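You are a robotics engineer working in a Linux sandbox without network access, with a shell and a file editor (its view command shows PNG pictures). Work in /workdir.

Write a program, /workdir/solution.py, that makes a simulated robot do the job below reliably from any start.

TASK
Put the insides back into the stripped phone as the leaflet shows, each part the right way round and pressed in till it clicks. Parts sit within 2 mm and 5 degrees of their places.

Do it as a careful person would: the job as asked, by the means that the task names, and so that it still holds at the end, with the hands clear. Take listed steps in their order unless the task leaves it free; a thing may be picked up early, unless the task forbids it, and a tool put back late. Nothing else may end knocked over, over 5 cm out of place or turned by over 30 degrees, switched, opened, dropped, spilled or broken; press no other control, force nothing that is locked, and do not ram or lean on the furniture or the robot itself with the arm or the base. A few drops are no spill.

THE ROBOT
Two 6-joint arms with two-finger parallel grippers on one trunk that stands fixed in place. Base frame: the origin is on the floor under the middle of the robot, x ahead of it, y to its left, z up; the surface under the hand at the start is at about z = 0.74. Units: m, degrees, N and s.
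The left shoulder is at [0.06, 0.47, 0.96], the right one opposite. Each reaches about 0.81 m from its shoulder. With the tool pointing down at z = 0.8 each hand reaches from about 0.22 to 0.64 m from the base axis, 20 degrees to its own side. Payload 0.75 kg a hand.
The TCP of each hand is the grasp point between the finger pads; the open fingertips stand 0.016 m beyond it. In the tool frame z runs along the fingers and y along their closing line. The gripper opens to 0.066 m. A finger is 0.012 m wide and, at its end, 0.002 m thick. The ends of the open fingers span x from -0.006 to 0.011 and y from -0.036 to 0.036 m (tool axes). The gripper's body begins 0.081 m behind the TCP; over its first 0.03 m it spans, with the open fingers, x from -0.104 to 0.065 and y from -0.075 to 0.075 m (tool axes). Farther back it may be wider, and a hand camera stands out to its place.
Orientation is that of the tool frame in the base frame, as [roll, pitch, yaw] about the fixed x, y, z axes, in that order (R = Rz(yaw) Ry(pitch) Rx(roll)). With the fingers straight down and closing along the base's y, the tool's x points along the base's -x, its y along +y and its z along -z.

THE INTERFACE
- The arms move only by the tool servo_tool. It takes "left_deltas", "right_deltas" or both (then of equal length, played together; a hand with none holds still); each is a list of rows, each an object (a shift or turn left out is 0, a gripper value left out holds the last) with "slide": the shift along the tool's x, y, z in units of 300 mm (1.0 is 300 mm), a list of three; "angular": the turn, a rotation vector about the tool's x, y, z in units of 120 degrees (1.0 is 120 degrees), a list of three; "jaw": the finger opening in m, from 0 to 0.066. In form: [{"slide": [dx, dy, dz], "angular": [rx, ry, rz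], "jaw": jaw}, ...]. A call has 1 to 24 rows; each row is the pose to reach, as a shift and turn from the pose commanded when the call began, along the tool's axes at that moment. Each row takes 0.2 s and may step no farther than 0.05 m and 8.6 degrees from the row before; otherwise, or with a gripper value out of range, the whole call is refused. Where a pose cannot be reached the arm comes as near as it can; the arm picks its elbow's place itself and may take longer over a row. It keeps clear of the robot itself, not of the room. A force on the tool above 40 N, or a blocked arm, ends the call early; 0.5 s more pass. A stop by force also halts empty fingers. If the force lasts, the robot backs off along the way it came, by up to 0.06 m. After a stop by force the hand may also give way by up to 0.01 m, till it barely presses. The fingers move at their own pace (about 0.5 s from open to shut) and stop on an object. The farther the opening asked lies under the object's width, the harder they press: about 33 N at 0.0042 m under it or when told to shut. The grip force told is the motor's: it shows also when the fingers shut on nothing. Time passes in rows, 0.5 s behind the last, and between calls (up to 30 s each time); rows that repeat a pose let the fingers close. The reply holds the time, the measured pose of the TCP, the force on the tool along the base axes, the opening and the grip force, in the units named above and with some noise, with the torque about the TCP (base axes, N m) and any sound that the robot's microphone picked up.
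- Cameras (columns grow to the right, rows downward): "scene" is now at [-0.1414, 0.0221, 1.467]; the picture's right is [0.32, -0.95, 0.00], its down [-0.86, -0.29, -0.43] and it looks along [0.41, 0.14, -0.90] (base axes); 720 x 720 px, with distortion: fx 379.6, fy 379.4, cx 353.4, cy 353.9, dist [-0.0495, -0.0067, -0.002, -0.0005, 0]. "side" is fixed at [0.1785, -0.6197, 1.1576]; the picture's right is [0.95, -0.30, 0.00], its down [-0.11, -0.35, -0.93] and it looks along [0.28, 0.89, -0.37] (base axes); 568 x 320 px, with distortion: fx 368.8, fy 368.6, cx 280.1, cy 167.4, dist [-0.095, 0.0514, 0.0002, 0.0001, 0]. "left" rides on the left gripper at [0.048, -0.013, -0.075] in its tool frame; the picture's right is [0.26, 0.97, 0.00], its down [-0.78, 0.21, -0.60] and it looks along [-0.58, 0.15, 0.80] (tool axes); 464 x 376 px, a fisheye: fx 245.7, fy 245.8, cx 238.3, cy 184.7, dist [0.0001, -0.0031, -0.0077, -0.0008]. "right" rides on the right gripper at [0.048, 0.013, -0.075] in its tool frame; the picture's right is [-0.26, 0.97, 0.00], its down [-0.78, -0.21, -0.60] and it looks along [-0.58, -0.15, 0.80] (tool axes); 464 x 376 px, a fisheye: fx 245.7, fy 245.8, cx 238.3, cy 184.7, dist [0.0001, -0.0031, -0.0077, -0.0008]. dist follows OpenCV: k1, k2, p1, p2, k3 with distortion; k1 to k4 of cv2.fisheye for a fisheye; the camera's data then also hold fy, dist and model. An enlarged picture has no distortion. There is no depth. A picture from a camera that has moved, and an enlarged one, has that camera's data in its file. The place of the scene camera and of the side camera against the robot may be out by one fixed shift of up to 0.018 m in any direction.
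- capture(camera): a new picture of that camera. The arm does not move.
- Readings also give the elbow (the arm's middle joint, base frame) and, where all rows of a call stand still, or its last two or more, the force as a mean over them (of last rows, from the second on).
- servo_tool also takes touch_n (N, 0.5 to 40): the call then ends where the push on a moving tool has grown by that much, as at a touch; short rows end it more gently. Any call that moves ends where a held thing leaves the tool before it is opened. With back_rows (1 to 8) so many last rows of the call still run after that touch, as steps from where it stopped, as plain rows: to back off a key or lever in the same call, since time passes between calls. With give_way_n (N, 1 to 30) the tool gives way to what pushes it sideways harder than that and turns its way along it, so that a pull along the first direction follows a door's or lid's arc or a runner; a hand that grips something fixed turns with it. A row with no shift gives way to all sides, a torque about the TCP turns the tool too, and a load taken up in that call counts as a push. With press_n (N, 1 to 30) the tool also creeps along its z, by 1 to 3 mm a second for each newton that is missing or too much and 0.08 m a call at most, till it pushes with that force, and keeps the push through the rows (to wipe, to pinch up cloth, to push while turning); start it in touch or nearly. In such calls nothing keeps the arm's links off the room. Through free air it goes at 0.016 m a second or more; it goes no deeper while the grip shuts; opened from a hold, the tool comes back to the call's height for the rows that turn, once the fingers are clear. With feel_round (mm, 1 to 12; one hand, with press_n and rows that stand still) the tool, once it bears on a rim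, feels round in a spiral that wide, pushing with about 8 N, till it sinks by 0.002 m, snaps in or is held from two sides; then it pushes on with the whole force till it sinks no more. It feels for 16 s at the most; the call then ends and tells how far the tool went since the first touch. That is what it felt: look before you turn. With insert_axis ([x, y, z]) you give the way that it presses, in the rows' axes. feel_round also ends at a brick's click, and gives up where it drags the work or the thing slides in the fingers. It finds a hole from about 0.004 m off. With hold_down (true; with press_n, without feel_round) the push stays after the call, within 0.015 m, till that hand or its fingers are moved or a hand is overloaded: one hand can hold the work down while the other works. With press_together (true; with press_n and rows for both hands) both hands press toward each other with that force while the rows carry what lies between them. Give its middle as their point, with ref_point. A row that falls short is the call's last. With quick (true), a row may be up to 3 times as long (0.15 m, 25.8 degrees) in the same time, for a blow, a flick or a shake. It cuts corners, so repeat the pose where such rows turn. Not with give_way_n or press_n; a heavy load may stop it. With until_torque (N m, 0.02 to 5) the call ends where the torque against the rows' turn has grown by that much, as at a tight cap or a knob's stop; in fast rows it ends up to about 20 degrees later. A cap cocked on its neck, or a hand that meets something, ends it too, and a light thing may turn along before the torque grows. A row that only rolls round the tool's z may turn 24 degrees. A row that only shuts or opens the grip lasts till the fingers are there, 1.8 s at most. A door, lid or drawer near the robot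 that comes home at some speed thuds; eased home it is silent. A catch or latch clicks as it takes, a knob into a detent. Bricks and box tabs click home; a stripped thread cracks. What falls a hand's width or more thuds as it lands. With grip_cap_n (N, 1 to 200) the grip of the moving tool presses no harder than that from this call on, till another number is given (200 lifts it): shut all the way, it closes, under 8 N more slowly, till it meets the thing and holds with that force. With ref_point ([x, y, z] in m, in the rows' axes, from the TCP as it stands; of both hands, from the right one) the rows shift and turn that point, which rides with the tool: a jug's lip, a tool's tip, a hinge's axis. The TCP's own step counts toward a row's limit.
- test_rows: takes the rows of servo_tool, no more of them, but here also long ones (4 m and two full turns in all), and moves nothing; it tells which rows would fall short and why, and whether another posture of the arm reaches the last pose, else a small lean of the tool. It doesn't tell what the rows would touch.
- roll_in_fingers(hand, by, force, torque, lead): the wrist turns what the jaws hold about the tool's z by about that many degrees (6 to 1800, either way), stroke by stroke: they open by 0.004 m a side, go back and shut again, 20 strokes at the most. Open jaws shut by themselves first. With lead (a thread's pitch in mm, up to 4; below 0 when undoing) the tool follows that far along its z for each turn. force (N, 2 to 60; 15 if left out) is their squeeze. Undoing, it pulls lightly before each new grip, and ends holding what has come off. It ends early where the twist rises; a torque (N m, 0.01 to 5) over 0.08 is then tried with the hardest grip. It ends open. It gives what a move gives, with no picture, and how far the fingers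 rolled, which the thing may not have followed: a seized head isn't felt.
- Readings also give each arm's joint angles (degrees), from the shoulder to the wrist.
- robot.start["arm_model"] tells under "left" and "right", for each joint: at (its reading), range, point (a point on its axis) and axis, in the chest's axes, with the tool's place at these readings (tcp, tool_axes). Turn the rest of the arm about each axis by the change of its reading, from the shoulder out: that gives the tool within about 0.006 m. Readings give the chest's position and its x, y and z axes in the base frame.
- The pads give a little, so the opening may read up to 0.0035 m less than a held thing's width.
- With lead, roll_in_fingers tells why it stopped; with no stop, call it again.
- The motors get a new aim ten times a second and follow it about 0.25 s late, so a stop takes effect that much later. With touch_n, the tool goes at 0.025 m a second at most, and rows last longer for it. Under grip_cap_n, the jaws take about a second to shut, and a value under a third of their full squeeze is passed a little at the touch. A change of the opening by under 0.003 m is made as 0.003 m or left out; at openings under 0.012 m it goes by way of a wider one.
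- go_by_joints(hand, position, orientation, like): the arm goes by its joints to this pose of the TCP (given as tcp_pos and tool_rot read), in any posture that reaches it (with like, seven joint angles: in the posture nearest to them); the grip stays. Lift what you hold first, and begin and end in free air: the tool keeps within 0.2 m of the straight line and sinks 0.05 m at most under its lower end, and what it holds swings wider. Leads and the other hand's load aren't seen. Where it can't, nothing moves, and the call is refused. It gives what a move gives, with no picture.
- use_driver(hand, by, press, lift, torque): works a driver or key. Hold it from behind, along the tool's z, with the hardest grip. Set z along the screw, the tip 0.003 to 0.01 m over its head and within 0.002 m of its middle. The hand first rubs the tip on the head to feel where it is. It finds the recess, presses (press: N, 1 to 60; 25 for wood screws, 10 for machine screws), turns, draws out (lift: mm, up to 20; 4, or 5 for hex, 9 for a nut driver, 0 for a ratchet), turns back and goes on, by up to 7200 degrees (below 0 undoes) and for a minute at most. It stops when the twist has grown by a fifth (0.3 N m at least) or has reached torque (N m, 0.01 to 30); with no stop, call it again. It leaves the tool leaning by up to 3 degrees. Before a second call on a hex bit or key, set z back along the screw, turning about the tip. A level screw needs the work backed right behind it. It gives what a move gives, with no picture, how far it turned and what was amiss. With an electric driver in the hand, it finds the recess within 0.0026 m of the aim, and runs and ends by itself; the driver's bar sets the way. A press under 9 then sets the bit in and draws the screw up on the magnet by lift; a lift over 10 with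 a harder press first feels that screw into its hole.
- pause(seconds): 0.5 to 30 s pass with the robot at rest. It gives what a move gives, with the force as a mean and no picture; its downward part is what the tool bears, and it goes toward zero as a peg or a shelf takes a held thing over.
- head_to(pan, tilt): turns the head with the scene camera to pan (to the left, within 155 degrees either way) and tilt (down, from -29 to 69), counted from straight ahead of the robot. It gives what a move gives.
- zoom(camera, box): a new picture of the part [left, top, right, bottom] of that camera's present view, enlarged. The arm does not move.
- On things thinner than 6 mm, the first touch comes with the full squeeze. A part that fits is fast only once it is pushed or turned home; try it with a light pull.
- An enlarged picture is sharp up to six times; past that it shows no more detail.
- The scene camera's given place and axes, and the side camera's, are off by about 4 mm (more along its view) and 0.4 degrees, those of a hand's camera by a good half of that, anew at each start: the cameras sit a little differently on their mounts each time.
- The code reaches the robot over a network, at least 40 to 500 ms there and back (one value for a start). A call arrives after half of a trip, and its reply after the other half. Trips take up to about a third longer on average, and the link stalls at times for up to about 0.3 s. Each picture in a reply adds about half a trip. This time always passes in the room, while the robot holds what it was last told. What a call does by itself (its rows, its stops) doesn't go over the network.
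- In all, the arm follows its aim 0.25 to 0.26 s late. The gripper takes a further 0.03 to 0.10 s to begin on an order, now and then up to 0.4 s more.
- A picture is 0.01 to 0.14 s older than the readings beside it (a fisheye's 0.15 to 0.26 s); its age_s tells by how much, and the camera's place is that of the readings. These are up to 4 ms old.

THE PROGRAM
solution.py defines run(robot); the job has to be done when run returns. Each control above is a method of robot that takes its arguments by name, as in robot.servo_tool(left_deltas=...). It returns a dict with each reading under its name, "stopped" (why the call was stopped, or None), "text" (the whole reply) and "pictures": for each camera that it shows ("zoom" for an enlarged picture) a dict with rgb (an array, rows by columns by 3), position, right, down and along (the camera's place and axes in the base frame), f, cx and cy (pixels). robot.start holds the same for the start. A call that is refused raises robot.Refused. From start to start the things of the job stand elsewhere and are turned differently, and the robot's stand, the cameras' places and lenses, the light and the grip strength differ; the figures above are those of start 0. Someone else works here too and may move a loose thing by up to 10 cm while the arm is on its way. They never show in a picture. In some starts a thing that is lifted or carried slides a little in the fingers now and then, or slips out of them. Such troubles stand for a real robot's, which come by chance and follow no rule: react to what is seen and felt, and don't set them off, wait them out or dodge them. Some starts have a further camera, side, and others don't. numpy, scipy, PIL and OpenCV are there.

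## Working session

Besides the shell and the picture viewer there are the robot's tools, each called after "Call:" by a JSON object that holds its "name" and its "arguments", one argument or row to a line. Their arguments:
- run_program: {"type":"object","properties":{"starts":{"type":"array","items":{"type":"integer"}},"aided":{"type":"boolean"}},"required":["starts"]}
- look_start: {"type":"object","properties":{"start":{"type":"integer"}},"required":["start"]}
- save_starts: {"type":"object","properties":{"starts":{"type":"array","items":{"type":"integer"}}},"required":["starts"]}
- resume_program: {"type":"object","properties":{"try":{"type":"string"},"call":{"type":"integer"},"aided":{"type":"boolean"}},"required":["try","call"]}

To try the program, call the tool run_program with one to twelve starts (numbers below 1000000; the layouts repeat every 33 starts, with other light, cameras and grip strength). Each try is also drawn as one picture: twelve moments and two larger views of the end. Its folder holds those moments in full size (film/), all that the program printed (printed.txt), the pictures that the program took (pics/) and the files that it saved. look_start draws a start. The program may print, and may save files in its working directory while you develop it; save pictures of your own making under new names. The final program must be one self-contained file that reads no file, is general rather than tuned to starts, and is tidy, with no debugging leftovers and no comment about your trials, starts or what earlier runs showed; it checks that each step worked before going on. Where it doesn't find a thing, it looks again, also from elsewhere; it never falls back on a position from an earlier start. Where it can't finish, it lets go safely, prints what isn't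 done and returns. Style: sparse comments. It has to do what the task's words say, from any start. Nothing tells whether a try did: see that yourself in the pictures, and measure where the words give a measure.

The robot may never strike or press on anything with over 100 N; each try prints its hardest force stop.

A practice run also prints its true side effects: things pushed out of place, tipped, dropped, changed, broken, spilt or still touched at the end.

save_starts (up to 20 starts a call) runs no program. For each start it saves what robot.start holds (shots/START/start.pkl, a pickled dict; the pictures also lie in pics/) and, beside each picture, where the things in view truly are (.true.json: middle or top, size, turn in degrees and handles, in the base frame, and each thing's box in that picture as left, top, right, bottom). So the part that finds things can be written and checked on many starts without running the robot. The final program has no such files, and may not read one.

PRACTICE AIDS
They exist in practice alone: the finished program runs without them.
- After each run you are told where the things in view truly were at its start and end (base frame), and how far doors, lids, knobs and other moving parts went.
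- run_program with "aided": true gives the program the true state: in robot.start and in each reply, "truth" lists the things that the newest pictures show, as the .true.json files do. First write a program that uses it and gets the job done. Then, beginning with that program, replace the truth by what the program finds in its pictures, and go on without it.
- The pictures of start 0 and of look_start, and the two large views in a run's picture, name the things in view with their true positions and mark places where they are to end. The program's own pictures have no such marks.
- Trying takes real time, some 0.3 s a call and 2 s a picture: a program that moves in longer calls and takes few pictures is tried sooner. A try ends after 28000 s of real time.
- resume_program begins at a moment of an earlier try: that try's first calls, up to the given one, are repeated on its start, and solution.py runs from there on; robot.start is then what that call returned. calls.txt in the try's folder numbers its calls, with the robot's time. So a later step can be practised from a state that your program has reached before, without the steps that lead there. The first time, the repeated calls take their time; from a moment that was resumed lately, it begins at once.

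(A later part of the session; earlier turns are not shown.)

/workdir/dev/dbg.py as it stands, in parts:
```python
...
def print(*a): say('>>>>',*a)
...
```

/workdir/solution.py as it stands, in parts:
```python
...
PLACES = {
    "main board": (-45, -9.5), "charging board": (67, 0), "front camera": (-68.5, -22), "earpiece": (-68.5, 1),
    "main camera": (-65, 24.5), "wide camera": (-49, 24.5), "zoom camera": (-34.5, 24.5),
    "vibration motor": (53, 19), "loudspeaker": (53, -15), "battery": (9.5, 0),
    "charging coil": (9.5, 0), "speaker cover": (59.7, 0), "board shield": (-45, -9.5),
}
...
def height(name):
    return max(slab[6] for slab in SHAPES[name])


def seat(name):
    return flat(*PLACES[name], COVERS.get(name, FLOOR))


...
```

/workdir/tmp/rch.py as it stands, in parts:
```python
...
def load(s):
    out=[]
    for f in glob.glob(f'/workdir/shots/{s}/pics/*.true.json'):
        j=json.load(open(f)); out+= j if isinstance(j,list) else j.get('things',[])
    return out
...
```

View /workdir/runs/069_start2007/film.png

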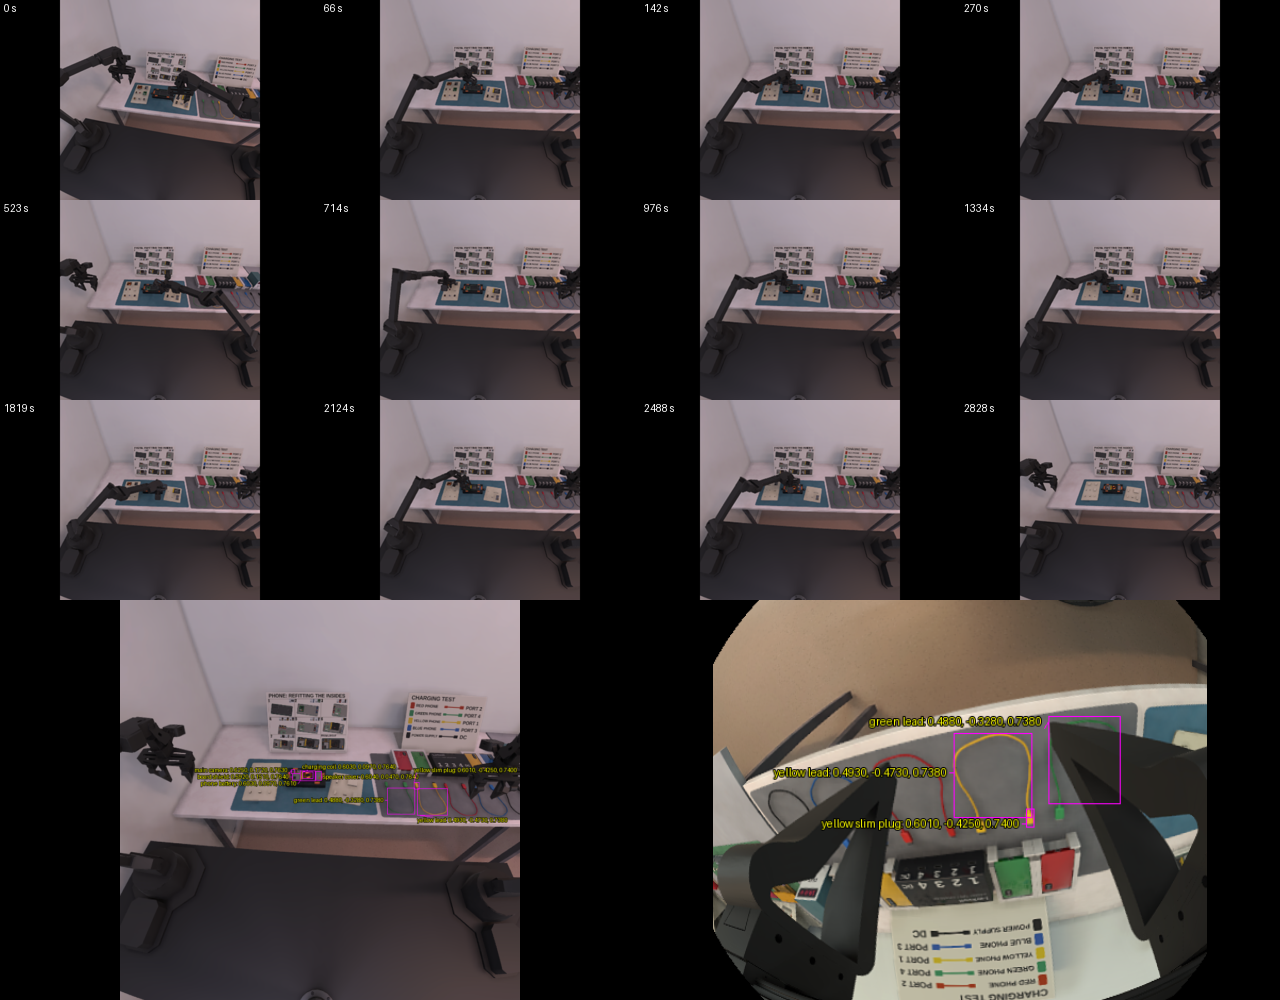

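```bash
cd /workdir && cat > tmp/ck069.py <<'E'
import numpy as np, sys
sys.path.insert(0,'/workdir')
import solution as S
N=["main board","charging board","earpiece","front camera","main camera","wide camera","zoom camera","loudspeaker","vibration motor","battery","board shield","speaker cover","charging coil"]
D={
2000:("444 81 766 -89","433 125 767 -89;444 13 767 -89;443 149 767 -89;420 148 768 -88;466 146 769 -88;467 130 768 -89;467 115 768 -90;429 27 767 -89;463 28 767 -89;443 71 767 -89;433 125 770 -89;444 21 770 -89;443 71 770 -89"),
2001:("503 118 767 -88","490 163 768 -88;504 51 768 -88;500 187 768 -86;477 186 768 -88;524 184 769 -87;524 168 769 -87;525 154 769 -88;489 65 768 -88;523 66 768 -88;502 109 768 -88;490 163 770 -88;504 59 770 -87;502 109 771 -88"),
2002:("503 128 758 -87","490 173 759 -87;505 61 759 -87;499 197 760 -87;476 195 760 -87;523 194 761 -87;524 178 761 -87;524 164 761 -86;489 74 759 -87;523 76 759 -87;502 119 760 -87;490 173 762 -87;505 69 762 -87;502 119 763 -87"),
2003:("411 92 772 -90","400 137 773 -89;410 25 773 -90;410 161 774 -89;387 160 774 -91;434 157 775 -90;434 141 775 -90;434 127 775 -90;395 39 773 -90;429 39 773 -90;410 83 773 -90;400 137 776 -90;410 33 776 -90;410 83 776 -90"),
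2004:(None,"546 196 758 -86;563 84 758 -86;556 220 758 -85;533 218 759 -86;579 218 760 -87;580 202 759 -86;581 187 759 -86;547 97 758 -87;581 100 758 -86;559 142 758 -86;546 196 761 -86;563 92 761 -87;559 142 761 -87"),
2005:("532 61 766 -94","525 106 767 -94;526 -6 767 -94;538 129 767 -94;515 131 768 -95;561 124 769 -94;560 108 768 -94;558 93 768 -94;512 9 767 -94;546 6 767 -95;531 51 767 -94;525 106 770 -94;527 1 770 -94;531 51 770 -95"),
2006:("419 125 771 -88","407 170 772 -88;421 59 772 -88;417 194 773 -89;394 193 773 -89;441 191 774 -88;441 175 774 -88;442 161 774 -87;405 72 772 -88;439 73 772 -88;419 116 772 -88;407 170 775 -88;420 66 775 -88;419 116 775 -88"),
2007:("604 106 760 -88","592 151 761 -88;605 39 761 -88;601 175 762 -88;578 174 762 -88;625 172 763 -88;625 156 763 -88;626 141 763 -88;589 53 761 -89;623 54 761 -88;603 97 761 -88;592 151 764 -88;604 47 764 -87;603 97 764 -89"),
2008:("442 123 767 -91","432 169 768 -91;440 57 768 -91;443 192 769 -92;420 193 769 -92;467 188 770 -91;467 172 770 -90;466 158 770 -91;425 71 768 -91;459 70 768 -91;441 114 769 -91;432 169 771 -91;440 64 771 -91;441 114 772 -91"),
2009:("449 164 765 -83","433 208 766 -84;455 98 766 -84;441 232 767 -85;418 230 767 -83;465 232 768 -83;467 216 768 -83;468 201 768 -83;439 110 766 -84;473 114 766 -84;449 155 766 -83;433 208 769 -83;455 105 769 -84;449 155 769 -83"),
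2010:(None,"446 274 771 -88;460 162 771 -87;456 297 771 -88;433 297 772 -88;479 295 773 -88;480 279 772 -88;481 264 772 -87;444 175 771 -88;478 177 771 -88;458 219 771 -88;446 274 774 -87;459 169 774 -88;458 219 774 -88"),
2011:("439 27 767 -96","434 73 768 -96;431 -39 768 -96;447 95 768 -97;424 98 768 -96;470 89 769 -96;468 73 769 -96;466 59 769 -96;418 -24 768 -97;452 -27 768 -96;437 18 768 -96;434 73 770 -96;432 -32 770 -97;437 18 771 -96")}
P=np.array([S.PLACES[n] for n in N])@[1,1j]; Z=np.array([S.seat(n)[2,3]+S.height(n)/2 for n in N])
for s,(f,e) in D.items():
    E=np.array([[float(v) for v in r.split()] for r in e.split(';')]); Q=E[:,:2]@[1,1j]
    r=((Q-Q.mean())*np.conj(P-P.mean())).sum(); r/=abs(r); c=Q.mean()-r*P.mean(); yaw=np.degrees(np.angle(r))
    dz=E[:,2]-Z; out=f"{s} xy {abs(Q-c-r*P).max():.1f} z {abs(dz-dz.mean()).max():.1f} yaw {abs(E[:,3]-yaw).max():.1f}"
    if f:
        f=[float(v) for v in f.split()]; out+=f" | fitted phone vs its start: {abs(c-f[0]-1j*f[1]):.1f} mm {yaw-f[3]:+.1f} deg dz {dz.mean()+3.75-f[2]:+.1f}"
    print(out)
E
python3 tmp/ck069.py; for d in runs/069_*; do cmp -s $d/solution.py solution.py || echo differs $d; done; grep -nE "open\(|pickle|np\.load|imread|imwrite|truth" solution.py; awk 'length>120' solution.py | wc -l; sed -n 1,12p tmp/mont.py; ls runs/069_start2000/pics | tail -4
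```

```text
2000 xy 0.5 z 0.6 yaw 1.0 | fitted phone vs its start: 1.2 mm -0.0 deg dz -0.1
2001 xy 0.5 z 0.5 yaw 1.8 | fitted phone vs its start: 1.4 mm +0.2 deg dz -0.4
2002 xy 0.6 z 0.6 yaw 1.2 | fitted phone vs its start: 1.4 mm -0.2 deg dz +0.3
2003 xy 0.6 z 0.5 yaw 1.4 | fitted phone vs its start: 1.3 mm +0.4 deg dz +0.1
2004 xy 0.7 z 0.6 yaw 1.4
2005 xy 0.5 z 0.6 yaw 0.5 | fitted phone vs its start: 0.7 mm -0.5 deg dz -0.1
2006 xy 0.6 z 0.5 yaw 1.1 | fitted phone vs its start: 0.8 mm -0.1 deg dz +0.1
2007 xy 0.6 z 0.5 yaw 1.2 | fitted phone vs its start: 1.5 mm -0.2 deg dz +0.1
2008 xy 0.7 z 0.6 yaw 1.0 | fitted phone vs its start: 1.2 mm -0.0 deg dz +0.3
2009 xy 0.5 z 0.5 yaw 1.6 | fitted phone vs its start: 1.2 mm -0.4 deg dz +0.1
2010 xy 0.6 z 0.6 yaw 1.0
2011 xy 0.6 z 0.5 yaw 0.8 | fitted phone vs its start: 0.7 mm -0.2 deg dz -0.4
0
import sys,cv2,numpy as np
def mont(ims,cols,size=None,out='/workdir/tmp/m.png'):
    if size: ims=[cv2.resize(i,(size,int(size*i.shape[0]/i.shape[1])),interpolation=cv2.INTER_AREA) for i in ims]
    H=max(i.shape[0] for i in ims);W=max(i.shape[1] for i in ims)
    rows=(len(ims)+cols-1)//cols
    o=np.zeros((rows*H,cols*W,3),np.uint8)
    for k,i in enumerate(ims):
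        if i.ndim==2: i=cv2.cvtColor(i,cv2.COLOR_GRAY2BGR)
        o[k//cols*H:k//cols*H+i.shape[0],k%cols*W:k%cols*W+i.shape[1]]=i
    cv2.imwrite(out,o)
if __name__=='__main__':
    mont([cv2.imread(f) for f in sys.argv[4:]],int(sys.argv[2]),int(sys.argv[3]),'/workdir/tmp/'+sys.argv[1]+'.png')
986_zoom.json
986_zoom.png
987_zoom.json
987_zoom.png
```

```bash
cd /workdir && fs=""; for d in runs/069_*; do fs="$fs $d/pics/$(ls $d/pics | grep png | sort -n | tail -3 | head -1)"; done; python3 tmp/mont.py end069 4 380 $fs; python3 - <<'E'
import json,glob
t=json.load(open(glob.glob('/workdir/shots/0/pics/*scene.true.json')[0]))
t=t if isinstance(t,list) else t.get('things',t)
print([x for x in t if 'frame' in str(x)[:80]] if isinstance(t,list) else {k:v for k,v in t.items() if 'frame' in k})
E
```

```text
[{'name': 'stripped phone frame', 'centre': [0.44, 0.13, 0.764], 'size': [0.152, 0.074, 0.008], 'yaw': -86.0, 'tilt': 0, 'foot_top_z': [0.76, 0.768], 'box': [357, 236, 426, 276]}]
```

View /workdir/tmp/end069.png

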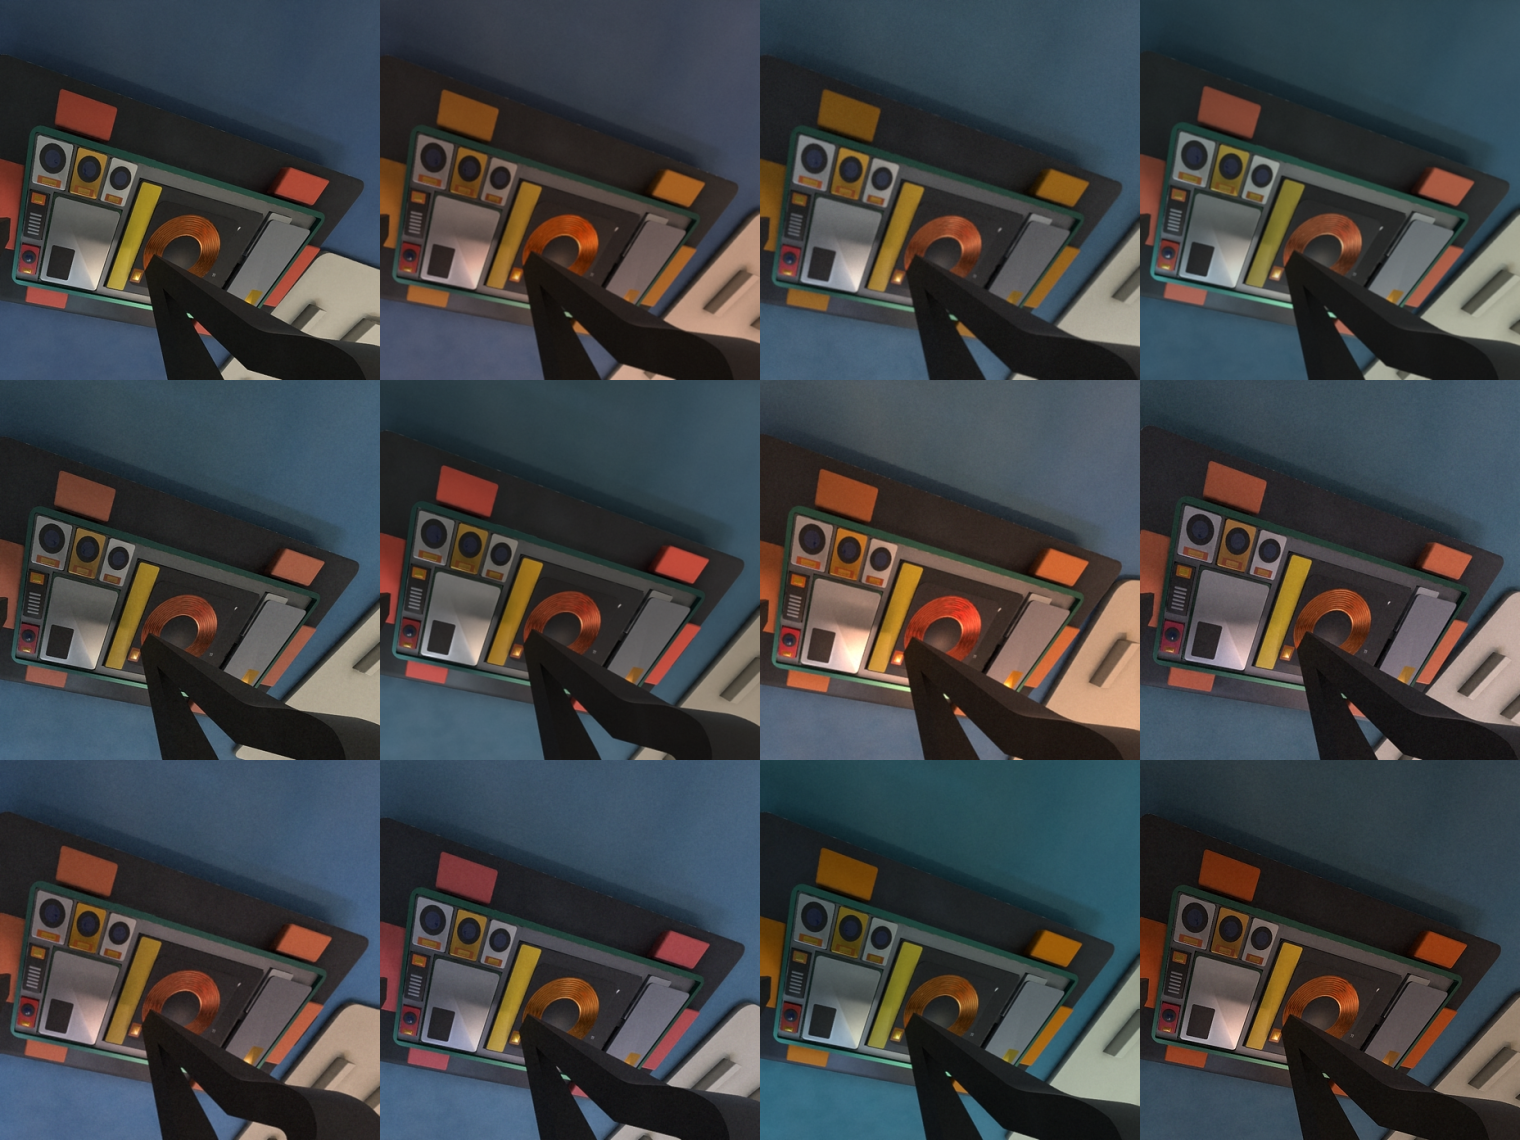

